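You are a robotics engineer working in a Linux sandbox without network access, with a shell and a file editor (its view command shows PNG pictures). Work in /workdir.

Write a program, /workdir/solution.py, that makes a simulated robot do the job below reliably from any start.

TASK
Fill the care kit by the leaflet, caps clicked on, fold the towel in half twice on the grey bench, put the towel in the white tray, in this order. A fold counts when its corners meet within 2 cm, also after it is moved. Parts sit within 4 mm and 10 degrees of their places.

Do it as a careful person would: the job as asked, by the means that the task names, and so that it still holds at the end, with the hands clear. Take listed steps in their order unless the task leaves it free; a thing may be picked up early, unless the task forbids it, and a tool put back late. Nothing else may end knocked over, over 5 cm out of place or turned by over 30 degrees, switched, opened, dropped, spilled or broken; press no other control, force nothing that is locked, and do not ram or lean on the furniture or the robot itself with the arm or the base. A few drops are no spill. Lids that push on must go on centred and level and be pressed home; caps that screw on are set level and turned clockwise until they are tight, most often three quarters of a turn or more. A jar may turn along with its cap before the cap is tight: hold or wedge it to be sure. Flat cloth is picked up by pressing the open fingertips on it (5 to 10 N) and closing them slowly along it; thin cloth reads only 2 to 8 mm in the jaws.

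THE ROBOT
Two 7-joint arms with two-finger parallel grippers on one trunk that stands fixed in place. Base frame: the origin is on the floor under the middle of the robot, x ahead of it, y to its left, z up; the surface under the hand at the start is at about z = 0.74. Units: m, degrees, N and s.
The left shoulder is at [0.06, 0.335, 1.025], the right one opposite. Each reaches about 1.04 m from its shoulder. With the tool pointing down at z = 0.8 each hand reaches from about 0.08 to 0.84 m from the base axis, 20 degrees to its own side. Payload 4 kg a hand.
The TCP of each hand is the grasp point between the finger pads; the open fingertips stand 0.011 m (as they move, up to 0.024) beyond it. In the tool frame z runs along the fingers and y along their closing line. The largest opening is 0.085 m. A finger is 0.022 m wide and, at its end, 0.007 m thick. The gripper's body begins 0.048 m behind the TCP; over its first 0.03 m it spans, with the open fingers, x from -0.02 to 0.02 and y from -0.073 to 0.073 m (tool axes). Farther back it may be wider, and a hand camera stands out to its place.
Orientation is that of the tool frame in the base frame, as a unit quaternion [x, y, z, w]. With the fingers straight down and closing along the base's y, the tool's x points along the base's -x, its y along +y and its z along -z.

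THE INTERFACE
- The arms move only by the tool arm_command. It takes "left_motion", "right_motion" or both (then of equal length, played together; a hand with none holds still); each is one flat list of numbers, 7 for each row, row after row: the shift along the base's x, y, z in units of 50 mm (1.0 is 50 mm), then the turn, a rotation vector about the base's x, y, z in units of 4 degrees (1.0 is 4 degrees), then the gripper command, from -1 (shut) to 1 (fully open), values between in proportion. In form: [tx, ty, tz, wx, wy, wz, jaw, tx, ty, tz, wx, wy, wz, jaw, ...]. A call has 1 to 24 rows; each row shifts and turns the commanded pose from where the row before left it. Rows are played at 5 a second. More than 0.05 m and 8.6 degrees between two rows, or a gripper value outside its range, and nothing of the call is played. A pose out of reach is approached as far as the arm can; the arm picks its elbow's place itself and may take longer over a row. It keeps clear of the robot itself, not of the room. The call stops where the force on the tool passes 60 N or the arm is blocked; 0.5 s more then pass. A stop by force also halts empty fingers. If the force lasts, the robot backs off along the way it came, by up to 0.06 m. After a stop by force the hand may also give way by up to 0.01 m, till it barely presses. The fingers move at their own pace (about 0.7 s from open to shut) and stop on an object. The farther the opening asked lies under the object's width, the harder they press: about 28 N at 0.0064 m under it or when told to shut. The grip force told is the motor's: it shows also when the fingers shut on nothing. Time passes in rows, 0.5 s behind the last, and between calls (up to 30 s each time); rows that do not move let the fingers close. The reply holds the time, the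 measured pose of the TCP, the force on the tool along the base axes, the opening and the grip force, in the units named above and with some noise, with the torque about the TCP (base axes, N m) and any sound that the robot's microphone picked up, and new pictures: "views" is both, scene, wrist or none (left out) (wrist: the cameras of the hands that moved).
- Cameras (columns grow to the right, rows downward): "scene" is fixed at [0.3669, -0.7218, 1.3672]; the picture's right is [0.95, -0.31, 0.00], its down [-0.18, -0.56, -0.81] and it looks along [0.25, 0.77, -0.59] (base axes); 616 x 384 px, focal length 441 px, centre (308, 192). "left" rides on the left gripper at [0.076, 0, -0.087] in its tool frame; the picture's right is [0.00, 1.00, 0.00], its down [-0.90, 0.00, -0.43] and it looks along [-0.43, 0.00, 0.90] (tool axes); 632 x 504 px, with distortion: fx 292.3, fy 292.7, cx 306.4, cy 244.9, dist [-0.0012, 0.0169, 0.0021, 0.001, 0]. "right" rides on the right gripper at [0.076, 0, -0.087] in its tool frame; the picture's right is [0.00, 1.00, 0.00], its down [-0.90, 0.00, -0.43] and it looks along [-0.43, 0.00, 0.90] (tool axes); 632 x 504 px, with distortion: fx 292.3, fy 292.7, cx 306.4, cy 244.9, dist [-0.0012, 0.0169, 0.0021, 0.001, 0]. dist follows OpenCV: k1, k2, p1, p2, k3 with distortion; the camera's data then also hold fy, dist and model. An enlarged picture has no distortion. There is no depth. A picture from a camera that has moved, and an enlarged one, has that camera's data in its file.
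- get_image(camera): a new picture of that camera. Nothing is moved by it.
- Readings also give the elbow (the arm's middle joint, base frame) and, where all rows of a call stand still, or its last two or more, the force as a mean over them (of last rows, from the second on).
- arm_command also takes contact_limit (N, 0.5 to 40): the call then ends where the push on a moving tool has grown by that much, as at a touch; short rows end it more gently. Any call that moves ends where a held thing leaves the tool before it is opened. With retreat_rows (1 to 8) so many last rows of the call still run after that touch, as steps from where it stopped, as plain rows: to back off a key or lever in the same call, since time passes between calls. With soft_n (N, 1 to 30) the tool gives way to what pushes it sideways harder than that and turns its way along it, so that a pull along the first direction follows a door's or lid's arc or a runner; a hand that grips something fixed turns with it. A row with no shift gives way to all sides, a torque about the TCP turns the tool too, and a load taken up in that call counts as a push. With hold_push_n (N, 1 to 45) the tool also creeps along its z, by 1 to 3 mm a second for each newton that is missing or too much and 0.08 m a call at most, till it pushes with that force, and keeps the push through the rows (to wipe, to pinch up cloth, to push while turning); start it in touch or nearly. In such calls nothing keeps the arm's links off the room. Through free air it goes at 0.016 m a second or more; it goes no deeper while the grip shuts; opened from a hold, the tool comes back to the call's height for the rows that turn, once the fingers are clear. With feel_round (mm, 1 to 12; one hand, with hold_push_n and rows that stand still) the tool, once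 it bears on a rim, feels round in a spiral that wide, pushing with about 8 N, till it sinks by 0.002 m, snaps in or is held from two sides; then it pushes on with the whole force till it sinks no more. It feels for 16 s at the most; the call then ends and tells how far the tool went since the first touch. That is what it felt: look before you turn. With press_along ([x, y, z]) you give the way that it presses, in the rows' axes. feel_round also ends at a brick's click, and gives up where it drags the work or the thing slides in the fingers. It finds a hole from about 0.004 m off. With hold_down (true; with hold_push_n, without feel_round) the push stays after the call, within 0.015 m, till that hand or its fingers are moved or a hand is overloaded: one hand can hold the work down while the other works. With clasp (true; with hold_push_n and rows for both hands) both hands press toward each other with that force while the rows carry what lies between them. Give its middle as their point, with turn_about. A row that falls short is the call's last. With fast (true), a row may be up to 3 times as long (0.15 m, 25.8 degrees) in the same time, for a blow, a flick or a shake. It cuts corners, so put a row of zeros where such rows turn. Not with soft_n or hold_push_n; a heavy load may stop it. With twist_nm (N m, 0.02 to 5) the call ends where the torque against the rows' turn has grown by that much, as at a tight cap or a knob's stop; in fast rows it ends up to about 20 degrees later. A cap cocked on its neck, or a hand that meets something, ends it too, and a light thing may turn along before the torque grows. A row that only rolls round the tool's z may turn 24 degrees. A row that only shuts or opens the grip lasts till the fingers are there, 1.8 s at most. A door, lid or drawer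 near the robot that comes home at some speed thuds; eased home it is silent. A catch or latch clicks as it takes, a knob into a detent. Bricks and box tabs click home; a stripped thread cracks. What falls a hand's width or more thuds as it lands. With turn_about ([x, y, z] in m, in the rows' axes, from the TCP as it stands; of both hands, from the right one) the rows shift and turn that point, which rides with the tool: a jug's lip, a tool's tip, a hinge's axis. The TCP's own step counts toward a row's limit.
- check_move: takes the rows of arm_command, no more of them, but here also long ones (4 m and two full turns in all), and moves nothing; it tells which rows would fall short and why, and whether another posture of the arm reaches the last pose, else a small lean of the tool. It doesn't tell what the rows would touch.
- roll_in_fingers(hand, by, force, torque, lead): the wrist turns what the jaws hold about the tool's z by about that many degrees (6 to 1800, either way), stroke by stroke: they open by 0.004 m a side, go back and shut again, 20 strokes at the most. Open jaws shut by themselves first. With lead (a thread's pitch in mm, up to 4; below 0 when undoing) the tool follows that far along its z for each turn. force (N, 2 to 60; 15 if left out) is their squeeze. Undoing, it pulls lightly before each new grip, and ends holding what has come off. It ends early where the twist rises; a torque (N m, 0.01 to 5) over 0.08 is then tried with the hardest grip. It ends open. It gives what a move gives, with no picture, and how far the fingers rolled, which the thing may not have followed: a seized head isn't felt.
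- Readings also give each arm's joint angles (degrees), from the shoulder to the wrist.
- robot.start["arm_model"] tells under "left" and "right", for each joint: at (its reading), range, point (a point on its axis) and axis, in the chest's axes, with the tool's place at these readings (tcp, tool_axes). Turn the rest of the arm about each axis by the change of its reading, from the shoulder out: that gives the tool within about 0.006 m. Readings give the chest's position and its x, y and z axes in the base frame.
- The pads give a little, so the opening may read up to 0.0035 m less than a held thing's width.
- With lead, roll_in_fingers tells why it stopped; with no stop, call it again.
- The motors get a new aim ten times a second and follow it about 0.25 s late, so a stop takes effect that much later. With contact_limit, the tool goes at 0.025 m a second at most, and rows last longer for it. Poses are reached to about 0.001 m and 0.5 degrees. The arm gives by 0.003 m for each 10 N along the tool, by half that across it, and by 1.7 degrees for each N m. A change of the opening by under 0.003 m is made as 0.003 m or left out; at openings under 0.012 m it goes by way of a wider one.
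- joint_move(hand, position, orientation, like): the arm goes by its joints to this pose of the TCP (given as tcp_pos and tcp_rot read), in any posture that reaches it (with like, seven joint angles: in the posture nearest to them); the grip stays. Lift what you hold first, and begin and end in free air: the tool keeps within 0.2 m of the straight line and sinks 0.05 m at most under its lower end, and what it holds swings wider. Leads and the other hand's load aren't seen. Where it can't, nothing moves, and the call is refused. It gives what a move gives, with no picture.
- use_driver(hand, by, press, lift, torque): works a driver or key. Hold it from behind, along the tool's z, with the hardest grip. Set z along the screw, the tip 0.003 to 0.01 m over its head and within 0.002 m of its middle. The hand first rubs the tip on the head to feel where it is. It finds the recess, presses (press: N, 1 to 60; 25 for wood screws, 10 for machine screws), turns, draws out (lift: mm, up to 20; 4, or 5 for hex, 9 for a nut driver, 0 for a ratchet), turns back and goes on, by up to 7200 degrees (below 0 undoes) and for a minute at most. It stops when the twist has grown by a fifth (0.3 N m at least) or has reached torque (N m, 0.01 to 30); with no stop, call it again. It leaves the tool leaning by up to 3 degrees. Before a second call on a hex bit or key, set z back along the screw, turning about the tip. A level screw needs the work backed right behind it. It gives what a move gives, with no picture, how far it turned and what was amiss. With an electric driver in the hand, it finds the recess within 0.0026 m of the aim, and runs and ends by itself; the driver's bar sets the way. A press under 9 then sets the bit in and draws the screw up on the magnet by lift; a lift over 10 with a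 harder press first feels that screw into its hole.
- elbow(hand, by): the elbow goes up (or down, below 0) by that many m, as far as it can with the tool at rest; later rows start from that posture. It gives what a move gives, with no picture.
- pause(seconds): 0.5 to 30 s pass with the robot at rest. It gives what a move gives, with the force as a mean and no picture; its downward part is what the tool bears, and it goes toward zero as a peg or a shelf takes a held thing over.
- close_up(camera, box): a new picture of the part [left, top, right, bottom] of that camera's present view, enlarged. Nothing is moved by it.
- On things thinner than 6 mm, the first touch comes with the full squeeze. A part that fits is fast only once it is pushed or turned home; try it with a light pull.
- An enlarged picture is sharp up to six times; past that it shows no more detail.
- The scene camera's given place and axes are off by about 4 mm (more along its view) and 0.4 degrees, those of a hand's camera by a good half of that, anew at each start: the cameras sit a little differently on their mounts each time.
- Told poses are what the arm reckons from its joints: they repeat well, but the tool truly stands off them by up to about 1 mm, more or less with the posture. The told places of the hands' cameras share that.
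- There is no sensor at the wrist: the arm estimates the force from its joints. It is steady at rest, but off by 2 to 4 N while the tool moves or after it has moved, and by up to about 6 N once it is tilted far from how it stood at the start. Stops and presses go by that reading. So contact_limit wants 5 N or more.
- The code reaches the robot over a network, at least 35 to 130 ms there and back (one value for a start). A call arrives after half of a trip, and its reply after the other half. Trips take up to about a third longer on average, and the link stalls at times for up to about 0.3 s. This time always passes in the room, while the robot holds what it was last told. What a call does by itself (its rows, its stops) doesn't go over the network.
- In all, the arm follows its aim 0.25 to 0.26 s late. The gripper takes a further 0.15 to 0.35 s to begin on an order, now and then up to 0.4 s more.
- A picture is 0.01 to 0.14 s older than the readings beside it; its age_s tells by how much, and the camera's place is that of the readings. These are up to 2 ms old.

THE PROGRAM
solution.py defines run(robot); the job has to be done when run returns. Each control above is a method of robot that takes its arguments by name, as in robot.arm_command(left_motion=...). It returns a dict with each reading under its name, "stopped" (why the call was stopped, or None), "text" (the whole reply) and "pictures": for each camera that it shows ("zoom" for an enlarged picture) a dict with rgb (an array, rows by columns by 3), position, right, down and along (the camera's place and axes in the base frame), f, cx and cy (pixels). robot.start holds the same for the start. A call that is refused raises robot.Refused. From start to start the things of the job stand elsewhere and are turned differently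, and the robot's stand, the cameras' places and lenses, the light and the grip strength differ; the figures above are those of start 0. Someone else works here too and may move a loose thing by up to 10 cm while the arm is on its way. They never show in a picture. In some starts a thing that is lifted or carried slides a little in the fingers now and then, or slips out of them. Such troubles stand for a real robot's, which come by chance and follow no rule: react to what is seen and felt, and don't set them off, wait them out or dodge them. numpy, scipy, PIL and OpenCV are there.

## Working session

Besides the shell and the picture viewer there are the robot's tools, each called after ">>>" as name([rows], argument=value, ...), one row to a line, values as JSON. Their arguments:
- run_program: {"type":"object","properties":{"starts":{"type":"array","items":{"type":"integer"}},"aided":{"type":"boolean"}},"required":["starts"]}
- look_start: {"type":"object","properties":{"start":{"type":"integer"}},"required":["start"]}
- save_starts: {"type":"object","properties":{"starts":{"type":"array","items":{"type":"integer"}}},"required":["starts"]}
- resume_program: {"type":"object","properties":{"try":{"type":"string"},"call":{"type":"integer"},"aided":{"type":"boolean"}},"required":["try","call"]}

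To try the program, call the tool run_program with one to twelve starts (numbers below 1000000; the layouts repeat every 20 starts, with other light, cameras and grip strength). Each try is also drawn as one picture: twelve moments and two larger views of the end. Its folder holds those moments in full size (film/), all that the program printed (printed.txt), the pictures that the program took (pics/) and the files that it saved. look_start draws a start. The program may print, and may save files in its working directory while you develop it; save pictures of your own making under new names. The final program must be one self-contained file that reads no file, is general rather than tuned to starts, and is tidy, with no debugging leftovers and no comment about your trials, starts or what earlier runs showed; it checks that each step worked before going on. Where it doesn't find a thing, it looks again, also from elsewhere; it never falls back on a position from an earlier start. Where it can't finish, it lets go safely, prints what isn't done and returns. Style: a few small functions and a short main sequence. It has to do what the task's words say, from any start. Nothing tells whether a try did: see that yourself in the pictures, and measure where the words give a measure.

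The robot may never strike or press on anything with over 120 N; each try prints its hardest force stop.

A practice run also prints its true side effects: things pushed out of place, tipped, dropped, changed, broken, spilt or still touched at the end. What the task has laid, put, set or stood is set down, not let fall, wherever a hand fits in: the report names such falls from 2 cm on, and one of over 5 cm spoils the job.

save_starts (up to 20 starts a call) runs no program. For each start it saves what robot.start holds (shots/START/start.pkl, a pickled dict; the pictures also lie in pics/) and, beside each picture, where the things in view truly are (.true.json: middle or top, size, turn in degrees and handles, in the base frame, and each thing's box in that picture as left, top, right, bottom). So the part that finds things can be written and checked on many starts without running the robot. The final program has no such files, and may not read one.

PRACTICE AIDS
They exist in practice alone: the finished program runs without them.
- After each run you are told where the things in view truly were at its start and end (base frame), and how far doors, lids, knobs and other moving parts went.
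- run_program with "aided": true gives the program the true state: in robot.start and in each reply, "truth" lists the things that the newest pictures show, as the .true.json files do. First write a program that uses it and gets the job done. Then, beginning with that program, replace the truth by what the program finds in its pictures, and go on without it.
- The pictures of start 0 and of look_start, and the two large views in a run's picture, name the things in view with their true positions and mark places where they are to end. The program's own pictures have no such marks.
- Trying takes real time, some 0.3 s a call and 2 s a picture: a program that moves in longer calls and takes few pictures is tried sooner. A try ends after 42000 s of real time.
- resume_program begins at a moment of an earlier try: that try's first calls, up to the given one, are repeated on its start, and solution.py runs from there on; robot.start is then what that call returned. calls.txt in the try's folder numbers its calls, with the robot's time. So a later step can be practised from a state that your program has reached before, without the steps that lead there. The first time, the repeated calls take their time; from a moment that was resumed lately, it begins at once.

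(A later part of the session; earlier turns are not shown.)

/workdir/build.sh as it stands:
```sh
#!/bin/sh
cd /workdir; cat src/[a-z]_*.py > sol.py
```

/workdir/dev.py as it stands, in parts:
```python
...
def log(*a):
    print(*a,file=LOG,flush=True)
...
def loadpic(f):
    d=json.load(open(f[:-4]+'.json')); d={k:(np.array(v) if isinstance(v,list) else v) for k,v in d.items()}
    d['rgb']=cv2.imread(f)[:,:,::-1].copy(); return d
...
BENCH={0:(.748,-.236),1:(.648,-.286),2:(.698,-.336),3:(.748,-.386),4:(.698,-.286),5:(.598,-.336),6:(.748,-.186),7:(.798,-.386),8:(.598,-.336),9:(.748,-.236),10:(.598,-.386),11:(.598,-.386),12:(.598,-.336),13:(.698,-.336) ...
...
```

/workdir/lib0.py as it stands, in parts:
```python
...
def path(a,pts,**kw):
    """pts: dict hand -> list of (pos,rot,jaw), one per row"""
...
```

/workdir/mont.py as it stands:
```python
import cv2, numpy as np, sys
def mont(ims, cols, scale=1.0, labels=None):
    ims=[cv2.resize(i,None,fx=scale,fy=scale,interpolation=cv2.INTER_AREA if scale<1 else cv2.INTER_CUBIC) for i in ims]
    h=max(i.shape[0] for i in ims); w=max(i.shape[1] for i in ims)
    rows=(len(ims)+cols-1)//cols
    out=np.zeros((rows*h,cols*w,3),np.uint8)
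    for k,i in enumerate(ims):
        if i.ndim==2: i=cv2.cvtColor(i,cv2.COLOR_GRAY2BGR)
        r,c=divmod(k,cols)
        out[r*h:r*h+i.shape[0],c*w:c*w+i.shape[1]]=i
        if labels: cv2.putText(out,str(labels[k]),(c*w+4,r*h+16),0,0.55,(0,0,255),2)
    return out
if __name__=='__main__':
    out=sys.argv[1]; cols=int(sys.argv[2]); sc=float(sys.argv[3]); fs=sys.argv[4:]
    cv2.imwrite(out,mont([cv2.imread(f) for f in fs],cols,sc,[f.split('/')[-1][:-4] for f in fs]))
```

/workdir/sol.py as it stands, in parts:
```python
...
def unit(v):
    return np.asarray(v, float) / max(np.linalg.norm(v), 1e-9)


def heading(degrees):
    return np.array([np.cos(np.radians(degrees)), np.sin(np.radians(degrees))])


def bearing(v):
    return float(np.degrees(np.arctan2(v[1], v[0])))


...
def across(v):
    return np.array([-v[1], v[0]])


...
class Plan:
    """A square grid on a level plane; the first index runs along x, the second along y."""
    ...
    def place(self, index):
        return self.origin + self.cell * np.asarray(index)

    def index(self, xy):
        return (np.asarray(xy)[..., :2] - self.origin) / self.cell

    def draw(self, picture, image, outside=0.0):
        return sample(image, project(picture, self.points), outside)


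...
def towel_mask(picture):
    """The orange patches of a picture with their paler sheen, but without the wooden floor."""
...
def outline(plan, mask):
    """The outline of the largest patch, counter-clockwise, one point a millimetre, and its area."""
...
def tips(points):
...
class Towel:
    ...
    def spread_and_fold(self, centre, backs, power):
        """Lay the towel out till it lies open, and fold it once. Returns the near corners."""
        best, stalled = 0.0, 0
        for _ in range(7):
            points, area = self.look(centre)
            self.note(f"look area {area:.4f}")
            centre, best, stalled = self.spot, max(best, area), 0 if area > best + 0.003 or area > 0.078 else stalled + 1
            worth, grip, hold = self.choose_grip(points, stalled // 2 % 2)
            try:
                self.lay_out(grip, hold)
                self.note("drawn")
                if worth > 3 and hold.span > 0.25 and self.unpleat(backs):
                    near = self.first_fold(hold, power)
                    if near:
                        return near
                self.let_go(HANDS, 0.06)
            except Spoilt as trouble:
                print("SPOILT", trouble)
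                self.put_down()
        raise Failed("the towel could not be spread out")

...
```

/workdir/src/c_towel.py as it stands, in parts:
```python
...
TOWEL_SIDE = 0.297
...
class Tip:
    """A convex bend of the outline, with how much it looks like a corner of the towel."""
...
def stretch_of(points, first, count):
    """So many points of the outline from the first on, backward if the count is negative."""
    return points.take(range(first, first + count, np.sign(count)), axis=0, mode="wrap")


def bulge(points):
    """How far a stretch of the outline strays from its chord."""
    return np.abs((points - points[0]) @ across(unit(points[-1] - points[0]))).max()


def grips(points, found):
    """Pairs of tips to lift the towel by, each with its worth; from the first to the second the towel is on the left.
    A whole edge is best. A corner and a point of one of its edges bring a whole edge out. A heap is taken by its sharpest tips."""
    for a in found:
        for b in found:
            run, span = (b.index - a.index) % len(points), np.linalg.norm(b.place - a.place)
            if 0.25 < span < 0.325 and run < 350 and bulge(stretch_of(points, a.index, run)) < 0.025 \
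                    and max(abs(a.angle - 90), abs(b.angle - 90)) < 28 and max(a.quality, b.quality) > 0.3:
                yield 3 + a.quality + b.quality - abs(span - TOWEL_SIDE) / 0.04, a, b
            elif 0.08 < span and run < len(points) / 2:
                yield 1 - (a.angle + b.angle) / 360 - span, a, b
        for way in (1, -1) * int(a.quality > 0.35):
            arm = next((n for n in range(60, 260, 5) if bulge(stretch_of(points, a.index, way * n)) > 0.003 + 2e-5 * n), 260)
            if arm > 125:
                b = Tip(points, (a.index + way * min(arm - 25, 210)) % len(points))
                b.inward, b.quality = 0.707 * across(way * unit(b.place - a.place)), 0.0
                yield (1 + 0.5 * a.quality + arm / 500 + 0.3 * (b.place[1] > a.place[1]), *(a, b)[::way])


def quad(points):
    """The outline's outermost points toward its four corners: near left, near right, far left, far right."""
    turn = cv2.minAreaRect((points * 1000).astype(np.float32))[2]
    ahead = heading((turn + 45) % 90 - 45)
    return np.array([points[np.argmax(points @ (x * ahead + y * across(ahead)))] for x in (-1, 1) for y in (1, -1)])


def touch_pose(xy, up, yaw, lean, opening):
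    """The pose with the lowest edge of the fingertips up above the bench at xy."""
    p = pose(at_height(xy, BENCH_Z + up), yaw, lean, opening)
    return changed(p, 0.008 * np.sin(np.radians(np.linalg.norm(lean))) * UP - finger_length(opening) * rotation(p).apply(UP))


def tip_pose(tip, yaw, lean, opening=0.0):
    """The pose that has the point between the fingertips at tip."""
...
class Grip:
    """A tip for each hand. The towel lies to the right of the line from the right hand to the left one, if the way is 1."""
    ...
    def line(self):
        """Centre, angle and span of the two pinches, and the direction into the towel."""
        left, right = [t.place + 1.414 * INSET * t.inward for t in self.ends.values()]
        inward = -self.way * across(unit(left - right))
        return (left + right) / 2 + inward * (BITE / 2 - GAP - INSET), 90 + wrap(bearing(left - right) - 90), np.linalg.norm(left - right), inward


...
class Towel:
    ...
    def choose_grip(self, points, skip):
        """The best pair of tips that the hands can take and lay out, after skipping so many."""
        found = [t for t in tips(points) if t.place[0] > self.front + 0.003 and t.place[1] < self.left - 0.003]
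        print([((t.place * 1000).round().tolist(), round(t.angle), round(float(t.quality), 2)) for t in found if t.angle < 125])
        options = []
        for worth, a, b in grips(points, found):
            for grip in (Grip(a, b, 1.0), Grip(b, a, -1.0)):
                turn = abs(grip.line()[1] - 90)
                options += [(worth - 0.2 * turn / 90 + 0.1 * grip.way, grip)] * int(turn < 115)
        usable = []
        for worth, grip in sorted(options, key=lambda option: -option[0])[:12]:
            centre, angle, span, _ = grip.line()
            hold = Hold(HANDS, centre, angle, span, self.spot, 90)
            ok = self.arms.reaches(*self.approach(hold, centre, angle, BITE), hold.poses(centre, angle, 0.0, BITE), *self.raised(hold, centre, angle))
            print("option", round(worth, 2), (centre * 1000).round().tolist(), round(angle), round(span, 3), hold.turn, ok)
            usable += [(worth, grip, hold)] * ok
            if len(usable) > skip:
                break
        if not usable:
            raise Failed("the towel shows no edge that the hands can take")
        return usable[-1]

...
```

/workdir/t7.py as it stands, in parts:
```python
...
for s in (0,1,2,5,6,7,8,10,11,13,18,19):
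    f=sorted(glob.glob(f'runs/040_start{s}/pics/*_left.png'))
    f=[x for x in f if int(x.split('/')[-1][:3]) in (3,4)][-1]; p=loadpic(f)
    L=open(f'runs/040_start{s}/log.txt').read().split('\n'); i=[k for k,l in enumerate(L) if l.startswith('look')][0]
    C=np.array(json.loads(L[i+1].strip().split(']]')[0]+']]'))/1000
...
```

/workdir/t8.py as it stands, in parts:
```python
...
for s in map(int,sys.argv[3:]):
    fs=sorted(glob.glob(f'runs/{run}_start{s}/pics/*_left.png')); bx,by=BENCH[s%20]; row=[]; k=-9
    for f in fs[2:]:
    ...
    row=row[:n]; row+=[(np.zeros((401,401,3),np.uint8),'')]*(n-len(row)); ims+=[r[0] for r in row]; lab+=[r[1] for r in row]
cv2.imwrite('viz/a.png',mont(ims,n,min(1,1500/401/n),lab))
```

```bash
cd /workdir && cat src/b_kit.py
```

```text
# ---------------------------------------------------------------- the kit

BENCH_Z = 0.74
FLOOR_Z = BENCH_Z + 0.004
RIM_Z = BENCH_Z + 0.022
TRAY_HALF = np.array([0.100, 0.155])
FOAM_EDGE = 0.0422
INSIDE = TRAY_HALF - 0.0025
HOLE_Z = FLOOR_Z + 0.002
CLEAR_Z = FLOOR_Z + 0.108
HOVER_Z = CLEAR_Z + 0.025
JAW_PLAY = 0.014
HUES = {"red": 2, "orange": 28, "yellow": 50, "green": 124, "blue": -141, "purple": -87}


class Part:
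    """A round part. Its shape is a list of rings (height, radius, colour up to the next ring), in mm.
    It goes into the foam hole at hole, in the tray's frame, or onto the part named by onto."""

    def __init__(self, name, shape, grip, hole=None, onto=None, seat=0.0):
        self.name, self.onto = name, onto
        self.rings = np.array([ring[:2] for ring in shape]) / 1000
        self.colours = [ring[2] for ring in shape]
        self.mark = next(colour for colour in self.colours if colour in HUES)
        self.height = self.rings[-1, 0]
        self.grip, self.seat = grip / 1000, seat / 1000
        self.width = 2 * self.radius(self.grip)
        self.hole = None if hole is None else np.array(hole) / 1000

    def radius(self, above):
        """The largest radius from a height upward."""
        z, r = self.rings.T
        return max(np.interp(above, z, r), r[z >= above].max(initial=0.0)) if above < self.height else 0.0


def cap_shape(radius, height, colour):
    return [(0, radius, colour), (height - 1.3, radius, colour), (height, radius - 1.3, colour)]


PARTS = [
    Part("mist bottle", [(0, 15, "white"), (20, 15, "blue"), (46, 15, "white"), (50, 15, "white"), (55, 9.3, "white"),
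                         (63, 9, "white"), (64, 6, "white"), (74, 5.6, "white")], 27, hole=(-64, 124.2)),
    Part("blower", [(0, 17.5, "black"), (20, 17.5, "black"), (30, 20.7, "black"), (40, 21, "black"), (50, 18.5, "black"),
                    (58, 12.5, "black"), (63, 6, "red"), (92, 2, "red")], 30, hole=(0, 123.7)),
    Part("dropper", [(0, 11.5, "white"), (20, 11.5, "green"), (38, 11.5, "white"), (40, 11.5, "white"), (44, 6.5, "white"),
                     (50, 6.3, "white"), (53, 3.2, "white"), (60, 1.7, "white")], 22, hole=(64, 123.8)),
    Part("swab tube", [(0, 13, "yellow"), (24, 13, "yellow"), (52, 13, "white"), (62, 13, "white")], 32, hole=(64, 70.3)),
    Part("brush", [(0, 10, "purple"), (34, 10, "purple"), (36, 7.7, "white"), (42.5, 7.5, "white"), (43, 5.7, "black"),
                   (51, 6.4, "black"), (58, 4.2, "black")], 21, hole=(0, 68.3)),
    Part("grease pot", [(0, 16, "white"), (16, 16, "orange"), (25, 16, "white"), (27, 16, "white"), (28, 13.5, "white"),
                        (34, 13.3, "white")], 19, hole=(-64, 70.4)),
    Part("purple cap", cap_shape(10, 26, "purple"), 8, onto="brush", seat=36),
    Part("orange lid", cap_shape(16.5, 11, "orange"), 2.5, onto="grease pot", seat=28),
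    Part("green cap", cap_shape(9, 20, "green"), 5, onto="dropper", seat=44),
    Part("blue cap", cap_shape(12, 24, "blue"), 7, onto="mist bottle", seat=54),
]
PART = {part.name: part for part in PARTS}


def from_tray(tray, xy):
    """Base-frame places of points in the frame of a tray at (x, y, yaw); the foam is toward its +y."""
    xy = np.asarray(xy, float)
    return tray[:2] + xy[..., :1] * heading(tray[2]) + xy[..., 1:2] * heading(tray[2] + 90)


def to_tray(tray, xy):
    return (np.asarray(xy)[..., :2] - tray[:2]) @ np.array([heading(tray[2]), heading(tray[2] + 90)]).T


def foam_template(yaw, cell):
    """The foam with its holes and a margin round it, as a plan."""
    middle = (FOAM_EDGE + INSIDE[1]) / 2
    xy = to_tray(np.array([0.0, 0.0, yaw]), Plan((0, 0), 0.13, cell, 0.0).points)
    beyond = (np.abs(xy) - [INSIDE[0], INSIDE[1] - middle]).max(axis=-1)
    image = np.where(beyond < 0, 1.0, -1.0) * (beyond < 0.018)
    for part in PARTS:
        if part.hole is not None:
            image[np.linalg.norm(xy - part.hole + [0.0, middle], axis=-1) < part.rings[0, 1]] = 0.0
    return image.astype(np.float32), middle


def find_tray(picture):
    """The tray's (x, y, yaw) from its foam and rim, or None."""
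    plan = Plan((0.55, -0.2), 0.7, 0.004, RIM_Z)
    rgb = balanced(picture, blur=1.5)
    foam = (np.abs(np.log(rgb[..., 2] / rgb[..., 0]) - 0.17) < 0.13) & (np.abs(rgb[..., 1] - 0.48) < 0.27)
    foam = plan.draw(picture, foam.astype(np.float32) - 0.4) * in_view(picture, project(picture, plan.points))
    guesses = []
    for yaw in range(0, 180, 4):
        template, middle = foam_template(yaw, plan.cell)
        fit = cv2.matchTemplate(foam, template / np.abs(template).sum(), cv2.TM_CCORR)
        index = np.array(np.unravel_index(fit.argmax(), fit.shape)) + len(template) // 2
        guesses += [(fit.max(), (*plan.place(index) - middle * heading(y + 90), y)) for y in (yaw, yaw + 180)]
    fits = [fit_tray([picture], np.array(tray), np.zeros(6), 0.012) for _, tray in sorted(guesses)[-4:]]
    tray, _, share = max(fits, key=lambda fit: fit[2])
    return tray if share > 0.6 else None


def remounted(picture, mount):
    """The picture with its camera shifted and turned in its own axes."""
    axes = np.array([picture["right"], picture["down"], picture["along"]])
    right, down, along = Rotation.from_rotvec(mount[3:]).as_matrix().T @ axes
    return dict(picture, position=picture["position"] + mount[:3] @ axes, right=right, down=down, along=along)


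def in_view(picture, pixels):
    """Which pixels lie in the picture and clear of the fingers."""
    rows, columns = picture["rgb"].shape[:2]
    fingers = (pixels[..., 1] > picture["cy"] + 25) & ("dist" in picture)
    return (pixels > 2).all(axis=-1) & (pixels < [columns - 2, rows - 2]).all(axis=-1) & ~fingers


def tray_edges(picture, tray, reach):
    """Where the steps from dark to light at the rim and the foam are seen: model points, pixels and
    normals in m a pixel. Also how many of the model's points were in view."""
    xs, ys = np.linspace(-0.085, 0.085, 30), np.linspace(-0.14, 0.14, 50)
    foam_z = FLOOR_Z if to_tray(tray, picture["position"])[1] < FOAM_EDGE else RIM_Z
    model = np.array([(side * INSIDE[0], y, RIM_Z, side, 0) for side in (-1, 1) for y in ys]
                     + [(x, side * INSIDE[1], RIM_Z, 0, side) for side in (-1, 1) for x in xs]
                     + [(x, FOAM_EDGE, foam_z, 0, -1) for x in xs])
    points = at_height(from_tray(tray, model), model[:, 2])
    outward = at_height(from_tray(tray * [0, 0, 1], model[:, 3:]), 0.0)
    offsets = np.linspace(-reach, reach, 41)
    lines = project(picture, points[:, None] + offsets[:, None] * outward[:, None])
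    rise = np.gradient(sample(cv2.GaussianBlur(picture["rgb"].mean(axis=2), (0, 0), 0.7), lines), offsets, axis=1)
    peak = rise.argmax(axis=1)
    weight = np.maximum(rise - 0.5 * rise.max(axis=1, keepdims=True), 0) * (np.abs(offsets - offsets[peak, None]) < 0.0015)
    found = points + outward * (weight @ offsets / (weight.sum(axis=1) + 1e-9))[:, None]
    pixels = project(picture, found)
    tangent = project(picture, found + 0.001 * np.cross(outward, UP)) - pixels
    scale = np.linalg.norm(found - picture["position"], axis=1) / picture["f"] / (np.linalg.norm(tangent, axis=1) + 1e-9)
    visible = in_view(picture, lines).all(axis=1)
    seen = visible & (peak > 1) & (peak < 39) & (rise.max(axis=1) > 12 * np.percentile(picture["rgb"][::8, ::8], 80))
    return model[seen, :3], pixels[seen], (tangent[:, ::-1] * [-1, 1] * scale[:, None])[seen], visible.sum()


def fit_tray(pictures, tray, mount, reach):
    """The tray's pose, the camera's mounting error (refined only from several pictures),
    and the share of the edges in view that agree with them."""
    steps = np.diag([0.001, 0.001, 0.4, 0.001, 0.001, 0.001, 0.003, 0.003, 0.003])[:9 if len(pictures) > 1 else 3]
    state = np.r_[tray, mount]
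    for width in (reach, max(reach / 2, 0.003), 0.003, 0.002):
        edges = [tray_edges(remounted(picture, state[3:]), state[:3], width) for picture in pictures]

        def gaps(trial):
            return 1000 * np.concatenate([
                ((project(remounted(picture, trial[3:]), at_height(from_tray(trial, model), model[:, 2])) - pixels) * normals).sum(axis=1)
                for picture, (model, pixels, normals, _) in zip(pictures, edges)])

        def misfit(change):
            trial, soft = state + change @ steps, 200 * width
            return np.r_[soft * np.arctan(gaps(trial) / soft), 0.2 * change[:3], 500 * trial[3:6], 400 * trial[6:]]

        state = state + least_squares(misfit, np.zeros(len(steps)), max_nfev=15).x @ steps
    return state[:3], state[3:], np.sum(np.abs(gaps(state)) < 1.5) / (sum(edge[3] for edge in edges) + 15)


def colour_maps(picture):
    """For each colour's name, how much each pixel looks like it, from 0 to 1."""
    rgb = np.log(balanced(picture, blur=0.6))
    warm, lime = rgb[..., 0] - rgb[..., 1:].mean(axis=-1), 0.866 * (rgb[..., 1] - rgb[..., 2])
    hue = np.degrees(np.arctan2(lime, warm))
    vivid = np.clip((np.hypot(warm, lime) - 0.15) / 0.1, 0, 1)
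    dark = np.clip((-0.75 - rgb.max(axis=-1)) / 0.3, 0, 1)
    maps = {name: vivid * np.exp(-(wrap(hue - own) / 18) ** 4) for name, own in HUES.items()}
    return dict(maps, black=dark, white=(1 - vivid) * (1 - dark))


def likeness(part, picture, feet):
    """For each foot place, how well the part's colours fit there (up to 1), and whether it is in view."""
    if "maps" not in picture:
        picture["maps"] = colour_maps(picture)
    maps = picture["maps"]
    sight = picture["position"] - feet - part.height / 2 * UP
    sight /= np.linalg.norm(sight, axis=1, keepdims=True)
    facing = np.arctan2(sight[:, 1], sight[:, 0])[:, None]

    def seen(colour, z, r, angles):
        turn = facing + np.radians(angles)
        points = feet[:, None] + np.stack([r * np.cos(turn), r * np.sin(turn), np.full(turn.shape, z)], axis=-1)
        return sample(maps[colour], project(picture, points)).mean(axis=1)

    sums = {colour: np.zeros((2, len(feet))) for colour in part.colours}
    rings = np.vstack([part.rings, [part.height, 0.0]])
    for colour, low, high in zip(part.colours, rings, rings[1:]):
        area = np.maximum((high - low)[0] * np.linalg.norm(sight[:, :2], axis=1) - (high - low)[1] * sight[:, 2], 0.0)
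        for share in (0.25, 0.75):
            sums[colour] += [area * seen(colour, *(low + share * (high - low)), [-50, -20, 20, 50]), area]
    score = np.prod([(0.1 + 0.9 * total / (area + 1e-5)) ** (0.5 if colour == "white" else 1)
                     for colour, (total, area) in sums.items()], axis=0)
    z = part.rings[part.colours.index(part.mark), 0]
    around = seen(part.mark, z, part.radius(z) + 0.005, [-90, -45, 0, 45, 90]) * 0.7
    around += seen(part.mark, part.height, part.radius(z) + 0.005, [-135, 135, 180]) * 0.3
    return score * (1 - around), in_view(picture, project(picture, feet + part.height / 2 * UP))


def edge_field(image, soft):
    """Edges as vectors of doubled direction, so that their polarity does not count."""
    image = cv2.GaussianBlur(image.astype(np.float32), (0, 0), 1.5)
    gy, gx = np.gradient(image, axis=(0, 1))
    field = np.stack([(gx * gx - gy * gy).sum(axis=-1), (2 * gx * gy).sum(axis=-1)], axis=-1)
    size = np.sqrt(np.linalg.norm(field, axis=-1, keepdims=True))
    return field / (size * (size + soft) + 1e-9)


def fit_part(part, picture, foot, axes=((1, 0, 0), (0, 1, 0)), reach=0.006):
    """The foot's place, shifted along two axes till the part's outline lies on the picture's edges,
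    and how strong those edges are (up to 1)."""
    turn = np.radians(np.arange(0, 360, 7.5))
    hidden = RIM_Z - HOLE_Z if foot[2] == HOLE_Z else 0.0
    rings = np.array([at_height(r * np.stack([np.cos(turn), np.sin(turn)], axis=1), max(z, hidden)) for z, r in part.rings])
    middle = part.height * 0.6 * UP
    pixel = np.linalg.norm(foot + middle - picture["position"]) / picture["f"] / 3
    for margin in (int(reach / pixel), 5):
        circles = project(picture, foot + rings)
        corner = np.floor(circles.min(axis=(0, 1))) - 4
        size = np.minimum(3 * (np.ceil(circles.max(axis=(0, 1))) + 4 - corner), 900).astype(int)
        drawing = np.zeros((size[1], size[0], 8), np.float32)
        for k, colour in enumerate(part.colours):
            hull = cv2.convexHull(np.round(((circles[k:k + 2].reshape(-1, 2) - corner) * 3 - 0.5) * 16).astype(np.int32))
            drawing[cv2.fillConvexPoly(np.zeros(size[::-1], np.uint8), hull, 1, shift=4) > 0] = np.eye(8)[part.colours.index(colour)]
        template = edge_field(drawing, 1.0)
        grid = (np.moveaxis(np.indices(size + 2 * margin), 0, -1).transpose(1, 0, 2) - margin + 0.5) / 3 + corner
        fit = cv2.matchTemplate(edge_field(sample(np.sqrt(picture["rgb"].astype(np.float32)), grid), 0.25), template, cv2.TM_CCORR)
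        peak = np.array(np.unravel_index(fit.argmax(), fit.shape))
        near = np.linalg.norm(np.moveaxis(np.indices(fit.shape), 0, -1) - peak, axis=-1) < 4
        shift = (np.array(ndimage.center_of_mass(near * np.maximum(fit - 0.85 * fit.max(), 1e-9)))[::-1] - margin) / 3
        slopes = (project(picture, foot + middle + 0.001 * np.array(axes)) - project(picture, foot + middle)) / 0.001
        foot = foot + np.linalg.solve(slopes.T, shift) @ np.array(axes)
    return foot, fit.max() / np.linalg.norm(template, axis=-1).sum()


def find_part(part, pictures, tray, others):
    """Where the part stands in or round the tray, clear of the other parts' feet, or None."""
    feet = Plan(tray[:2], 0.29, 0.003, BENCH_Z).points.reshape(-1, 3)
    within = to_tray(tray, feet)
    feet[:, 2] = np.select([(np.abs(within) > TRAY_HALF).any(axis=1), within[:, 1] < FOAM_EDGE], [BENCH_Z, FLOOR_Z], RIM_Z)
    if part.hole is not None:
        feet[np.linalg.norm(within - part.hole, axis=1) < 0.004, 2] = HOLE_Z
    for foot in others:
        feet = feet[np.linalg.norm(feet[:, :2] - foot[:2], axis=1) > part.width / 2 + 0.008]
    scores, seen = np.transpose([np.hstack([likeness(part, picture, some) for some in np.array_split(feet, 3)])
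                                 for picture in pictures], (1, 0, 2))
    score = (scores * seen).sum(axis=0) / np.maximum(seen.sum(axis=0), (len(pictures) + 1) / 2)
    found = []
    for _ in range(3):
        k = score.argmax()
        fits = [fit_part(part, picture, feet[k]) for picture, visible in zip(pictures, seen[:, k]) if visible]
        if fits:
            foot, edges = max(fits, key=lambda fit: fit[1])
            found.append((score[k] * edges ** 2, foot))
        score[np.linalg.norm(feet - feet[k], axis=1) < 0.015] = 0.0
    worth, foot = max(found, key=lambda f: f[0], default=(0.0, None))
    print("  found", part.name, [round(float(f[0]), 3) for f in found])
    return foot if worth > 0.03 else None


def see_part(part, picture, foot, **options):
    """The foot's exact place if the part stands about there, else None."""
    foot, edges = fit_part(part, picture, foot, **options)
    like, visible = likeness(part, picture, foot[None])
    print("  see", part.name, round(float(edges), 2), round(float(like[0]), 2))
    return foot if edges > 0.25 and like[0] > 0.15 else None


def grip_pose(part, foot, yaw, tilt):
    """The pose that grips a standing part, with the hand tilted toward its camera by tilt degrees."""
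    p = pose(foot, yaw, tilt * heading(yaw), part.width + JAW_PLAY)
    low_corner = 0.011 * abs(np.sin(np.radians(tilt)))
    return changed(p, (part.grip + low_corner) * UP - finger_length(part.width) * rotation(p).apply(UP))


def hand_gaps(xy, grip, opening, posts):
    """For each box of a hand turned as in grip: how far above the fingertips it begins, and its level
    distance to each post (x, y, top, radius) when the fingertips stand at xy."""
    half, axes = opening / 2, np.array([-heading(grip[3]), heading(grip[3] + 90)])
    slope = np.sin(np.radians(-grip[4:6] @ axes[0]))
    d = (posts[:, :2] - xy[..., None, :2]) @ axes.T
    for rise, out, *size in ((0.0, 0.0, 0.011, half + 0.008), (0.022, 0.0, 0.014, half + 0.018), (0.036, 0.0, 0.02, half + 0.031),
                             (0.06, 0.0, 0.02, 0.068), (0.078, 0.0, 0.05, 0.068), (0.078, 0.06, 0.05, 0.068)):
        beyond = np.abs(d - [out + (rise + 0.01) * slope, 0.0]) - size
        yield rise - out * slope - (size[0] - 0.011) * abs(slope), np.linalg.norm(np.maximum(beyond, 0.0), axis=-1) - posts[:, 3]


def low_route(part, hand, grip, source, target, posts):
    """Places for a held part's foot that lead from over source, where the hand's pose is grip,
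    to over target as low as the posts allow."""
    plan = Plan((source + target) / 2, np.linalg.norm(source - target) / 2 + 0.03, 0.005, source[2])
    reach = np.linalg.norm(plan.points[..., None, :2] - posts[:, :2], axis=-1) - posts[:, 3] - part.radius(0.0)
    needed = np.max([np.where(gap < 0.009, posts[:, 2] - rise - part.grip, RIM_Z).max(axis=-1, initial=RIM_Z)
                     for rise, gap in [(-part.grip, reach), *hand_gaps(plan.points, grip, part.width, posts)]], axis=0) + 0.006
    length = stretch(hand, grip, at_height(plan.points, needed) - source)
    awkward = (length < ARM_FOLDED) | (length > ARM_REACH)
    corners = plan.points[::2, ::2].reshape(-1, 3)[:, :2]
    heights, costs = [], 0.0
    for end in (source, target):
        cells = tuple(np.moveaxis(np.round(plan.index(np.linspace(end[:2], corners, 50))).astype(int), -1, 0))
        heights.append(needed[cells].max(axis=0))
        costs += (np.linalg.norm(corners - end[:2], axis=1) + 0.02) * (heights[-1] - FLOOR_Z) + awkward[cells].sum(axis=0)
    k = np.argmin(costs)
    return [at_height(xy, z[k]) for xy, z in zip((source, corners[k], corners[k], target), np.repeat(heights, 2, axis=0))]


class Kit:
    """Fills the kit with the right hand."""

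    def __init__(self, arms):
        self.arms, self.hand = arms, "right"
        self.mount = np.zeros(6)
        self.tray = None
        self.loose = {}
        self.placed = {}
        self.grip, self.offset = None, np.zeros(3)

    def go(self, *poses, **options):
        return self.arms.go(self.hand, *[within_reach(self.hand, p) for p in poses], **options)

    def look(self, *poses, **options):
        """Move, and return the hand's picture from there."""
        self.go(*poses, rest=1, views="wrist", **options)
        return remounted(self.arms.reply["pictures"][self.hand], self.mount)

    def rise(self, z):
        here = self.arms.pose[self.hand]
        if here[2] < z - 0.01:
            self.go(changed(here, z=min(here[2] + 0.04, z)), changed(here, z=z), step=0.03)

    def views_round(self, tray, distance):
        """Pictures of a place from three sides, then of both ends of the tray from low down."""
        hand, opening = self.hand, self.arms.pose[self.hand][6]
        yaws = easy_yaw(hand, tray) + np.array([-95, 0, 95])
        if self.arms.pose[hand][3] > yaws[1]:
            yaws = yaws[::-1]
        poses = [view_pose(hand, at_height(from_tray(tray, [0.0, y]), RIM_Z), distance, yaw, lean, 16, opening)
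                 for yaw, y, lean in zip(yaws, (0.0, -0.04, 0.0), (-10, -4, -10))]
        poses += [pose(at_height(from_tray(tray, [0.0, y]), HOVER_Z + distance - 0.3), yaw, opening=opening)
                  for yaw, y in ((yaws[2], -0.1), (yaws[2], 0.1), (yaws[1], 0.1))]
        self.rise(CLEAR_Z + 0.1)
        for p in poses:
            self.look(p, step=0.05)
            yield self.arms.reply["pictures"][hand]

    def survey_tray(self):
        """Find the tray, and measure it and the camera's mounting in pictures from all round it."""
        pictures = list(self.arms.reply.get("pictures", {}).values())[::-1]
        searches = [np.array([x, y, 0.0]) for x, y in ((0.5, -0.3), (0.45, 0.0), (0.45, -0.55))]
        for _ in range(6):
            found = next((tray for tray in map(find_tray, pictures) if tray is not None), None)
            guess = self.tray if found is None else found
            if guess is None and not searches:
                break
            pictures = list(self.views_round(searches.pop(0), 0.42) if guess is None else self.views_round(guess, 0.32))
            self.tray = None
            if guess is not None:
                tray, mount, share = fit_tray(pictures, guess, self.mount, 0.012)
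                print("survey", tray.round(4).tolist(), (mount * 1000).round(1), round(share, 2))
                if share > 0.7:
                    self.tray, self.mount = tray, mount
                    return [remounted(picture, mount) for picture in pictures[:3]]
        raise Failed("the tray was not found")

    def survey(self):
        """Find the tray and every part that is not yet in its place."""
        pictures = self.survey_tray()
        self.loose = {}
        for part in sorted(PARTS, key=lambda p: (p.name != "orange lid", p.onto is not None)):
            if part.name not in self.placed:
                foot = find_part(part, pictures, self.tray, self.feet().values())
                if foot is not None:
                    self.loose[part.name] = foot

    def feet(self):
        return dict(self.loose, **{name: at_height(from_tray(self.tray, p), p[2]) for name, p in self.placed.items()})

    def place_of(self, part):
        if part.onto:
            return self.feet()[part.onto] + part.seat * UP
        return at_height(from_tray(self.tray, part.hole), HOLE_Z)

    def follow_tray(self, picture):
        """Measure the tray anew. False if it is no longer where it was."""
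        tray, _, share = fit_tray([picture], self.tray, np.zeros(6), 0.005)
        print("  tray", ((tray - self.tray) * [1000, 1000, 1]).round(1), round(share, 2))
        if share > 0.5:
            self.tray = tray
        return share > 0.5

    def posts(self, *without):
        """The parts as upright posts: x, y, top and radius."""
        return np.array([(*foot[:2], foot[2] + z, PART[name].radius(z - 0.005))
                         for name, foot in self.feet().items() if name not in without
                         for z in np.arange(PART[name].height, 0.0, -0.005)]).reshape(-1, 4)

    def choose_grip(self, part, source, target):
        """The yaw and tilt that reach both places and keep the hand clearest of the walls and the other parts."""
        wall = [(x, y) for x in np.linspace(-1, 1, 41) for y in (-1, 1, FOAM_EDGE / INSIDE[1])]
        wall += [(x, y) for x in (-1, 1) for y in np.linspace(-1, 1, 61)]
        posts = np.vstack([self.posts(part.name, part.onto), [(*xy, RIM_Z - 0.003, 0.0) for xy in from_tray(self.tray, wall * INSIDE)]])
        way = np.linspace(0.0, target - source, 6)
        way = np.vstack([way, way + 0.08 * UP])
        choices = []
        for yaw in easy_yaw(self.hand, source) + np.arange(-120, 121, 4.0):
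            for tilt in sorted(range(-21, 22, 3), key=abs):
                grip = grip_pose(part, source, yaw, tilt)
                length = stretch(self.hand, grip, way)
                strain = max(ARM_FOLDED + 0.006 - length.min(), length.max() + 0.004 - ARM_REACH, 0.0)
                if strain == 0.0:
                    break
            gap = min(gap[posts[:, 2] > foot[2] + part.grip + rise - 0.003].min(initial=0.012)
                      for foot in (source, target) for rise, gap in hand_gaps(foot, grip, grip[6], posts))
            choices.append((gap - 10 * strain - 3e-4 * abs(tilt) - 1e-5 * abs(yaw - self.arms.pose[self.hand][3]), yaw, tilt))
        print("  grip", np.round(max(choices), 4).tolist())
        return max(choices)[1:]

    def holds(self, part):
        return abs(self.arms.width(self.hand) - part.width) < 0.004

    def holding(self, foot):
        """The pose that has the held part's foot at a place."""
        return np.r_[foot - rotation(self.grip).apply(self.offset), self.grip[3:]]

    def pick(self, part):
        """Look at the part from above and again between the fingers, then grip it. Returns its place."""
        foot = self.loose[part.name]
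        turn = self.choose_grip(part, foot, self.place_of(part))
        self.rise(HOVER_Z)
        foot = see_part(part, self.look(changed(grip_pose(part, foot, *turn), z=HOVER_Z), step=0.05), foot)
        if foot is None:
            return None
        grip = grip_pose(part, foot, *turn)
        self.go(changed(grip, 0.05 * UP), step=0.03)
        picture = self.look(grip, step=0.01, contact_limit=10)
        foot = None if self.arms.reply["stopped"] else see_part(part, picture, foot, reach=0.004)
        if foot is None:
            return None
        self.grip = changed(grip, opening=part.width - 0.007)
        self.go(self.grip)
        self.offset = rotation(grip).inv().apply(foot - self.arms.position(self.hand)) * [1, 0, 1]
        return foot if self.holds(part) else None

    def carry(self, part, source, target):
        """Take the held part from over one place to over another. Returns the picture from there."""
        route = low_route(part, self.hand, self.holding(source), source, target, self.posts(part.name))
        print("  route", [round(float(p[2] - FLOOR_Z), 3) for p in route[1:3]])
        return self.look(*map(self.holding, route), step=0.02)

    def aim(self, part, picture):
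        """Where the held part's foot has to go, by the picture from just over its place; None if
        the part is askew in the fingers or the place is not there."""
        turn = rotation(self.arms.pose[self.hand])
        held = self.arms.position(self.hand) + turn.apply(self.offset)
        seen = see_part(part, picture, held, axes=(turn.apply([0, 1, 0]), UP), reach=0.01)
        if seen is None or not self.follow_tray(picture):
            return None
        target = self.place_of(part)
        if part.onto:
            base = see_part(PART[part.onto], picture, self.feet()[part.onto], reach=0.003)
            target = target if base is None else base + part.seat * UP
        print("  aim", (turn.inv().apply([seen - held, target - self.place_of(part)]) * 1000).round(1).tolist())
        self.note(part, target - seen)
        return target - (seen - held) * [1, 1, seen[2] < held[2] - 0.003]

    def note(self, part, shift):
        pass

    def lower(self, goal, force, step=0.004):
        """Go down to a touch. Returns how far above the goal that was."""
        self.go(changed(goal, -0.006 * UP), step=step, contact_limit=force)
        return self.arms.position(self.hand)[2] - goal[2]

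    def snapped(self):
        return "snap" in self.arms.reply["text"]

    def put(self, part, target):
        """Lower the held part into its hole or onto its neck. Returns whether it went home."""
        goal = self.holding(target)
        self.go(changed(goal, z=self.arms.pose[self.hand][2]))
        above = self.lower(goal, 7)
        print("  above", round(above, 4))
        if above > 0.006:
            self.go(self.arms.pose[self.hand], rest=2, hold_push_n=8, feel_round=4, press_along=[0.0, 0.0, -1.0])
            self.arms.sync(self.hand)
            print("  felt")
        if part.onto and not self.snapped():
            self.lower(changed(self.arms.pose[self.hand], z=goal[2] - 0.008), 15, 0.002)
        return self.snapped() or not part.onto

    def release(self, part):
        """Let go and go up. Returns the picture from there."""
        self.go(changed(self.arms.pose[self.hand], opening=part.width + JAW_PLAY))
        here = self.arms.pose[self.hand]
        return self.look(changed(here, 0.04 * UP), changed(here, z=HOVER_Z), step=0.03)

    def press(self, part):
        """Press a cap home with the shut fingertips. Returns whether it clicked."""
        top = within_reach(self.hand, pose(self.place_of(part) + (part.height + finger_length(0.0)) * UP, self.grip[3], opening=0.0))
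        top[:2] -= finger_length(0.0) * rotation(top).apply(UP)[:2]
        self.go(changed(top, z=HOVER_Z), rest=1)
        self.go(changed(top, 0.015 * UP), step=0.02)
        for force in (30, 40):
            self.lower(changed(top, -0.025 * UP), force, 0.003)
            if self.snapped():
                break
        clicked = self.snapped()
        self.rise(HOVER_Z)
        return clicked

    def fit(self, part):
        """One try at bringing a part to its place, checked by eye."""
        source = self.pick(part)
        if source is None:
            self.release(part)
            return False
        picture = self.carry(part, source, self.place_of(part))
        target = self.aim(part, picture) if self.holds(part) else None
        if target is None:
            if self.holds(part):
                self.carry(part, self.place_of(part), source)
                self.lower(self.holding(source), 7)
            self.release(part)
            return False
        del self.loose[part.name]
        home = self.put(part, target)
        picture = self.release(part)
        self.follow_tray(picture)
        foot = see_part(part, picture, self.place_of(part))
        if foot is None or np.linalg.norm(foot - self.place_of(part)) > 0.004 or not (home or self.press(part)):
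            return False
        self.placed[part.name] = np.r_[to_tray(self.tray, foot), foot[2]]
        return True

    def fill(self):
        self.survey()
        for part in PARTS:
            for _ in range(4):
                print(part.name)
                if part.name in self.loose and self.fit(part):
                    break
                self.survey()
            else:
                raise Failed(f"the {part.name} is not in its place")
```

```bash
cd /workdir && cat > t9.py <<'EOF'
from sol import *
from dev import *
from mont import mont
import re
ims=[];lab=[]
for s in (0,1,2,5,6,7,8,10,11,13,18,19):
    fs=sorted(glob.glob(f'runs/040_start{s}/pics/*_left.png')); bx,by=BENCH[s%20]
    p=loadpic(fs[2])
    L=open(f'runs/040_start{s}/log.txt').read().split('\n')
    i=next(i for i,l in enumerate(L) if l.startswith('look area'))
    own=np.array(eval(L[i+1].strip().split(']]')[0]+']]'))/1000
    big=Plan([bx-0.2,by+0.45],0.35,0.001,0.744); pts,area=outline(big,big.draw(p,towel_mask(p)))
    c=pts.mean(axis=0)
    plan=Plan(c,0.17,0.001,0.744); im=plan.draw(p,p['rgb'][:,:,::-1].copy()); px=lambda q:tuple(plan.index(q).astype(int)[::-1].tolist())
    print(s,round(area,4),[(round(bearing(t.place-c)),round(1000*np.linalg.norm(t.place-c)),round(t.angle),int(np.argmin(np.linalg.norm(own[:,:2]-t.place,axis=1))),round(1000*np.linalg.norm(own[:,:2]-t.place,axis=1).min())) for t in tips(pts)])
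    for k,o in enumerate(own): cv2.circle(im,px(o),4,(255,0,0),-1); cv2.putText(im,str(k),px(o),0,0.6,(255,0,0),2)
    for t in tips(pts): cv2.circle(im,px(t.place),4,(0,200,0),-1); cv2.putText(im,str(round(t.angle)),px(t.place),0,0.45,(0,0,0),1)
    ims.append(im); lab.append(str(s))
cv2.imwrite('viz/a.png',mont(ims,4,1,lab))
EOF
python3 t9.py
```

```text
0 0.0241 [(-150, 121, 100, 3, 44), (-135, 79, 167, 3, 6), (-25, 123, 82, 0, 30), (44, 112, 58, 1, 29), (97, 85, 129, 1, 87), (121, 93, 112, 2, 62), (176, 130, 98, 2, 50)]
1 0.0236 [(-134, 116, 101, 3, 43), (-120, 77, 165, 3, 4), (-81, 50, 196, 3, 51), (-33, 111, 123, 0, 29), (-10, 127, 81, 0, 31), (9, 74, 234, 0, 49), (24, 66, 263, 1, 37), (58, 111, 59, 1, 30), (128, 96, 91, 2, 76), (-174, 116, 110, 2, 33)]
2 0.0225 [(-154, 120, 100, 3, 46), (-139, 77, 165, 3, 6), (-45, 116, 110, 0, 21), (-29, 129, 80, 0, 35), (-13, 76, 186, 0, 45), (39, 112, 49, 1, 27), (103, 87, 103, 2, 78), (138, 81, 193, 2, 28), (171, 131, 87, 2, 51)]
5 0.0235 [(-136, 119, 95, 3, 44), (-123, 75, 175, 3, 6), (-37, 111, 125, 0, 33), (-10, 120, 88, 0, 31), (7, 76, 231, 0, 46), (58, 108, 55, 1, 26), (137, 94, 101, 2, 61), (-177, 117, 109, 2, 29)]
6 0.0232 [(-142, 123, 93, 3, 53), (-124, 67, 174, 3, 14), (-40, 115, 117, 0, 26), (-18, 129, 79, 0, 34), (37, 93, 132, 1, 12), (52, 113, 61, 1, 38), (123, 94, 90, 2, 71), (-179, 124, 110, 2, 42)]
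7 0.0223 [(-148, 120, 99, 3, 44), (-137, 79, 174, 3, 6), (-43, 118, 113, 0, 26), (-22, 123, 91, 0, 30), (43, 111, 49, 1, 28), (113, 92, 79, 2, 76), (125, 91, 87, 2, 58), (161, 86, 213, 2, 3), (176, 128, 92, 2, 46)]
8 0.0228 [(-133, 117, 106, 3, 46), (-116, 77, 155, 3, 5), (-4, 121, 80, 0, 30), (14, 76, 143, 1, 47), (31, 83, 105, 1, 22), (54, 104, 73, 1, 21), (124, 90, 114, 2, 84), (142, 96, 118, 2, 59), (-169, 118, 120, 2, 36)]
10 0.0243 [(-128, 117, 107, 3, 45), (-112, 74, 208, 3, 6), (-2, 125, 83, 0, 32), (16, 78, 147, 0, 44), (67, 109, 51, 1, 23), (132, 93, 108, 2, 81), (147, 96, 101, 2, 59), (177, 90, 221, 2, 10), (-166, 114, 135, 2, 28)]
11 0.0239 [(-158, 115, 99, 3, 44), (-144, 71, 201, 3, 9), (-31, 123, 90, 0, 32), (-13, 78, 247, 0, 45), (25, 106, 51, 1, 13), (113, 96, 98, 2, 66), (162, 120, 104, 2, 33)]
13 0.0246 [(-140, 124, 98, 3, 44), (-38, 116, 117, 0, 28), (-16, 122, 92, 0, 34), (48, 118, 62, 1, 42), (77, 77, 225, 1, 46), (98, 78, 185, 1, 72), (124, 92, 123, 2, 75), (151, 84, 191, 2, 33), (-180, 125, 99, 2, 36)]
18 0.0235 [(-140, 117, 100, 3, 38), (-128, 81, 157, 3, 5), (-42, 111, 121, 0, 20), (-20, 127, 75, 0, 32), (47, 111, 69, 1, 41), (81, 76, 199, 1, 63), (121, 99, 108, 2, 79), (-179, 119, 131, 2, 37)]
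19 0.0226 [(-158, 113, 106, 3, 40), (-143, 77, 153, 3, 4), (-51, 111, 116, 0, 20), (-31, 121, 86, 0, 34), (-15, 75, 295, 0, 47), (18, 108, 50, 1, 13), (105, 98, 105, 2, 73), (167, 129, 101, 2, 50)]
```

View /workdir/viz/a.png

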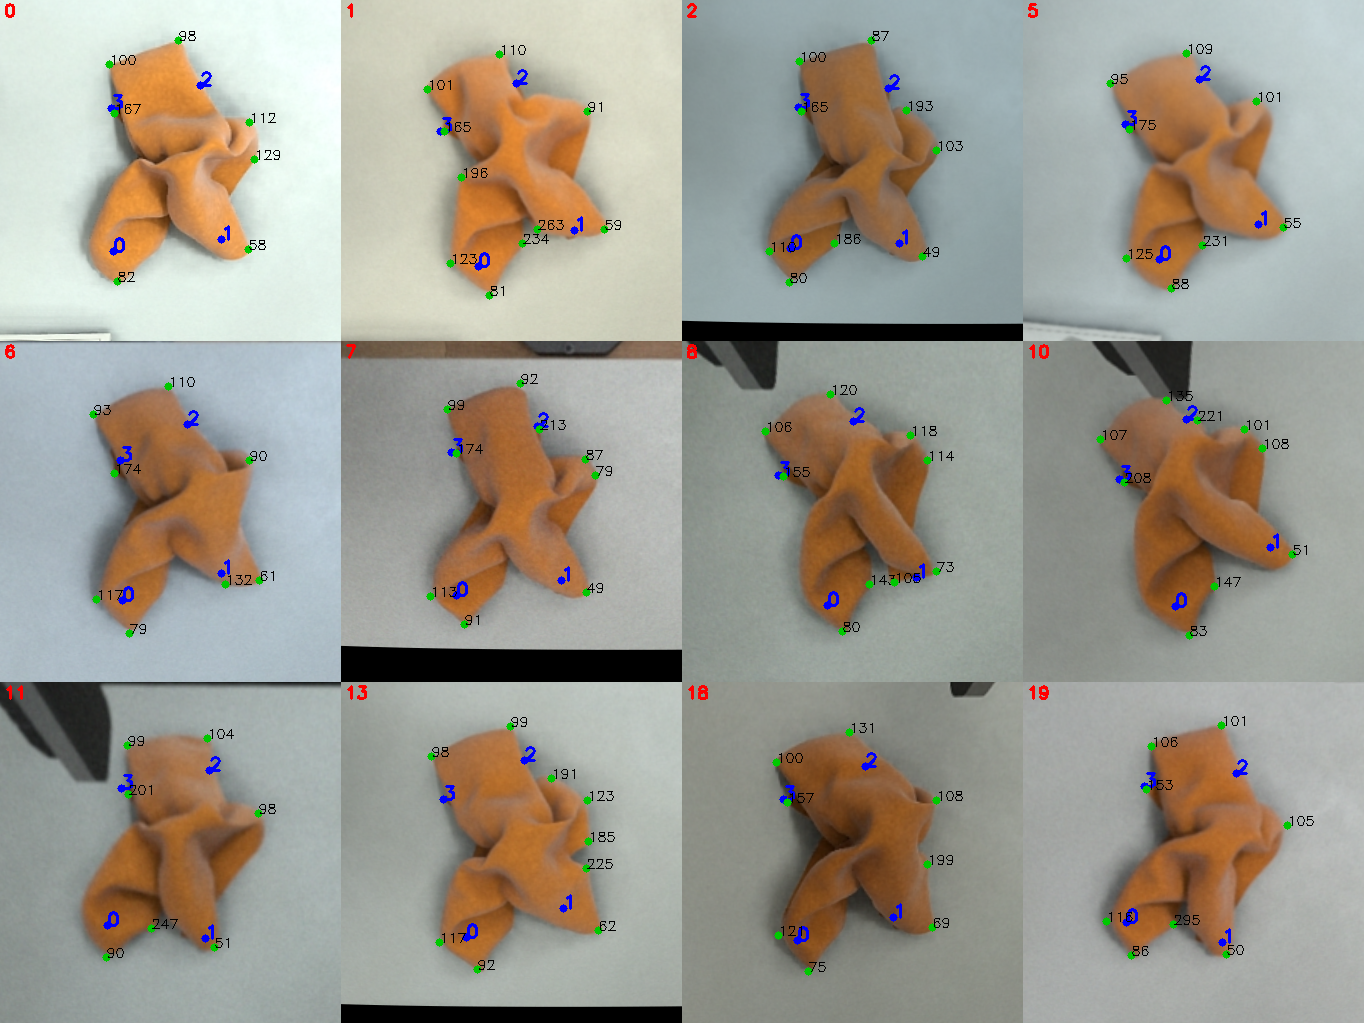

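```bash
cd /workdir && cat > t9.py <<'EOF'
# plan views of every 'look' of a run with truth corners, tips and the chosen grip: t9.py RUN ncols first starts...
from sol import *
from dev import *
from mont import mont
import re
def looks(run,s):
    fs=sorted(glob.glob(f'runs/{run}_start{s}/pics/*_left.png')); out=[]; k=-9
    L=open(f'runs/{run}_start{s}/log.txt').read().split('\n')
    T=[(float(l.split()[2]),np.array(eval(L[i+1].strip().split(']]')[0]+']]'))/1000) for i,l in enumerate(L) if l.startswith('look area')]
    bx,by=BENCH[s%20]
    for f in fs[2:]:
        p=loadpic(f); no=int(f.split('/')[-1][:3])
        if p['position'][2]<1.12: continue
        big=Plan([bx-0.2,by+0.45],0.35,0.001,0.744); pts,area=outline(big,big.draw(p,towel_mask(p)))
        if T and abs(area-T[0][0])<0.0006: out.append((no,p,pts,area,T.pop(0)[1]))
    return out
if __name__=='__main__':
    import pickle
    run=sys.argv[1]; n=int(sys.argv[2]); first=int(sys.argv[3]); ims=[];lab=[]
    for s in map(int,sys.argv[4:]):
        cache=f'/tmp/looks_{run}_{s}.pkl'
        if not os.path.exists(cache): pickle.dump(looks(run,s),open(cache,'wb'))
        bx,by=BENCH[s%20]; row=[]
        for no,p,pts,area,own in pickle.load(open(cache,'rb'))[first:first+n]:
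            plan=Plan([bx-0.2,by+0.45],0.2,0.001,0.744); im=plan.draw(p,p['rgb'][:,:,::-1].copy()); px=lambda q:tuple(plan.index(q).astype(int)[::-1].tolist())
            found=tips(pts); opts=ranked(pts,found)
            for (w,g),col in zip(opts[:1],((255,0,0),(0,160,0))):
                c,a,sp,inw=g.line(); cv2.line(im,px(c+sp/2*heading(a)),px(c-sp/2*heading(a)),col,2); cv2.line(im,px(c),px(c+0.03*inw),col,2); cv2.circle(im,px(c-sp/2*heading(a)),8,col,2)
            for k,o in enumerate(own): cv2.circle(im,px(o),5,(255,255,0),-1)
            for t in found:
                if t.angle<125: cv2.putText(im,f'{t.angle:.0f}/{t.quality*10:.0f}',px(t.place+0.03*t.inward-[0,0.03]),0,0.6,(0,0,0),2)
            row.append((im,f'{s}:{no} {opts[0][0]:.1f} a{area*1000:.0f}' if opts else 'none'))
        row+=[(np.zeros((401,401,3),np.uint8),'')]*(n-len(row)); ims+=[r[0] for r in row]; lab+=[r[1] for r in row]
    cv2.imwrite('viz/a.png',mont(ims,n,min(1,1500/401/n),lab))
EOF
python3 - <<'EOF'
import re
s=open('/workdir/src/c_towel.py').read()
old=s[s.index('def grips(points, found):'):s.index('def quad(points):')]
new='''def grips(points, found):
    """Pairs of tips to lift the towel by, each with its worth; from the first to the second the towel is on the left.
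    A whole edge is best. A corner and a point of one of its edges bring a whole edge out. A heap is taken by its longest, sharpest lobes."""
    middle = points.mean(axis=0)
    for a in found:
        for b in found:
            run, span = (b.index - a.index) % len(points), np.linalg.norm(b.place - a.place)
            if 0.25 < span < 0.325 and run < 350 and bulge(stretch_of(points, a.index, run)) < 0.025 \\
                    and max(abs(a.angle - 90), abs(b.angle - 90)) < 28 and max(a.quality, b.quality) > 0.3:
                yield 3 + a.quality + b.quality - abs(span - TOWEL_SIDE) / 0.04, a, b
            elif 0.08 < span and run < len(points) / 2:
                lobes = sum(min(np.linalg.norm(t.place - middle), 0.13) - max(t.angle, 45) / 1000 for t in (a, b))
                yield 10 * lobes - 5 * span - 0.6, a, b
        for way in (1, -1) * int(a.quality > 0.35):
            arm = next((n for n in range(60, 260, 5) if bulge(stretch_of(points, a.index, way * n)) > 0.003 + 2e-5 * n), 260)
            if arm > 125:
                b = Tip(points, (a.index + way * min(arm - 25, 210)) % len(points))
                b.inward, b.quality = 0.707 * across(way * unit(b.place - a.place)), 0.0
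                yield (1 + 0.5 * a.quality + arm / 500 + 0.3 * (b.place[1] > a.place[1]), *(a, b)[::way])


def ranked(points, found):
    """The grips with their worth, the best first. The near edge, which was combed last, is the likeliest to be clean."""
    options = []
    for worth, a, b in grips(points, found):
        for grip in (Grip(a, b, 1.0), Grip(b, a, -1.0)):
            turn = abs(grip.line()[1] - 90)
            nearness = grip.line()[3][0] * (worth > 1)
            options += [(worth + 0.3 * nearness - 0.02 * turn / 90, grip)] * int(turn < 115)
    return sorted(options, key=lambda option: -option[0])


'''
s=s.replace(old,new)
old=s[s.index("        options = []\n        for worth, a, b in grips(points, found):\n            for grip in (Grip(a, b, 1.0), Grip(b, a, -1.0)):\n                turn = abs(grip.line()[1] - 90)\n                options"):s.index("            centre, angle, span, _ = grip.line()")]
s=s.replace(old,"        usable = []\n        for worth, grip in ranked(points, found)[:12]:\n")
open('/workdir/src/c_towel.py','w').write(s)
EOF
./build.sh && python3 t9.py 040 6 0 0 1 2 5 6 7
```

```text
(no output)
```

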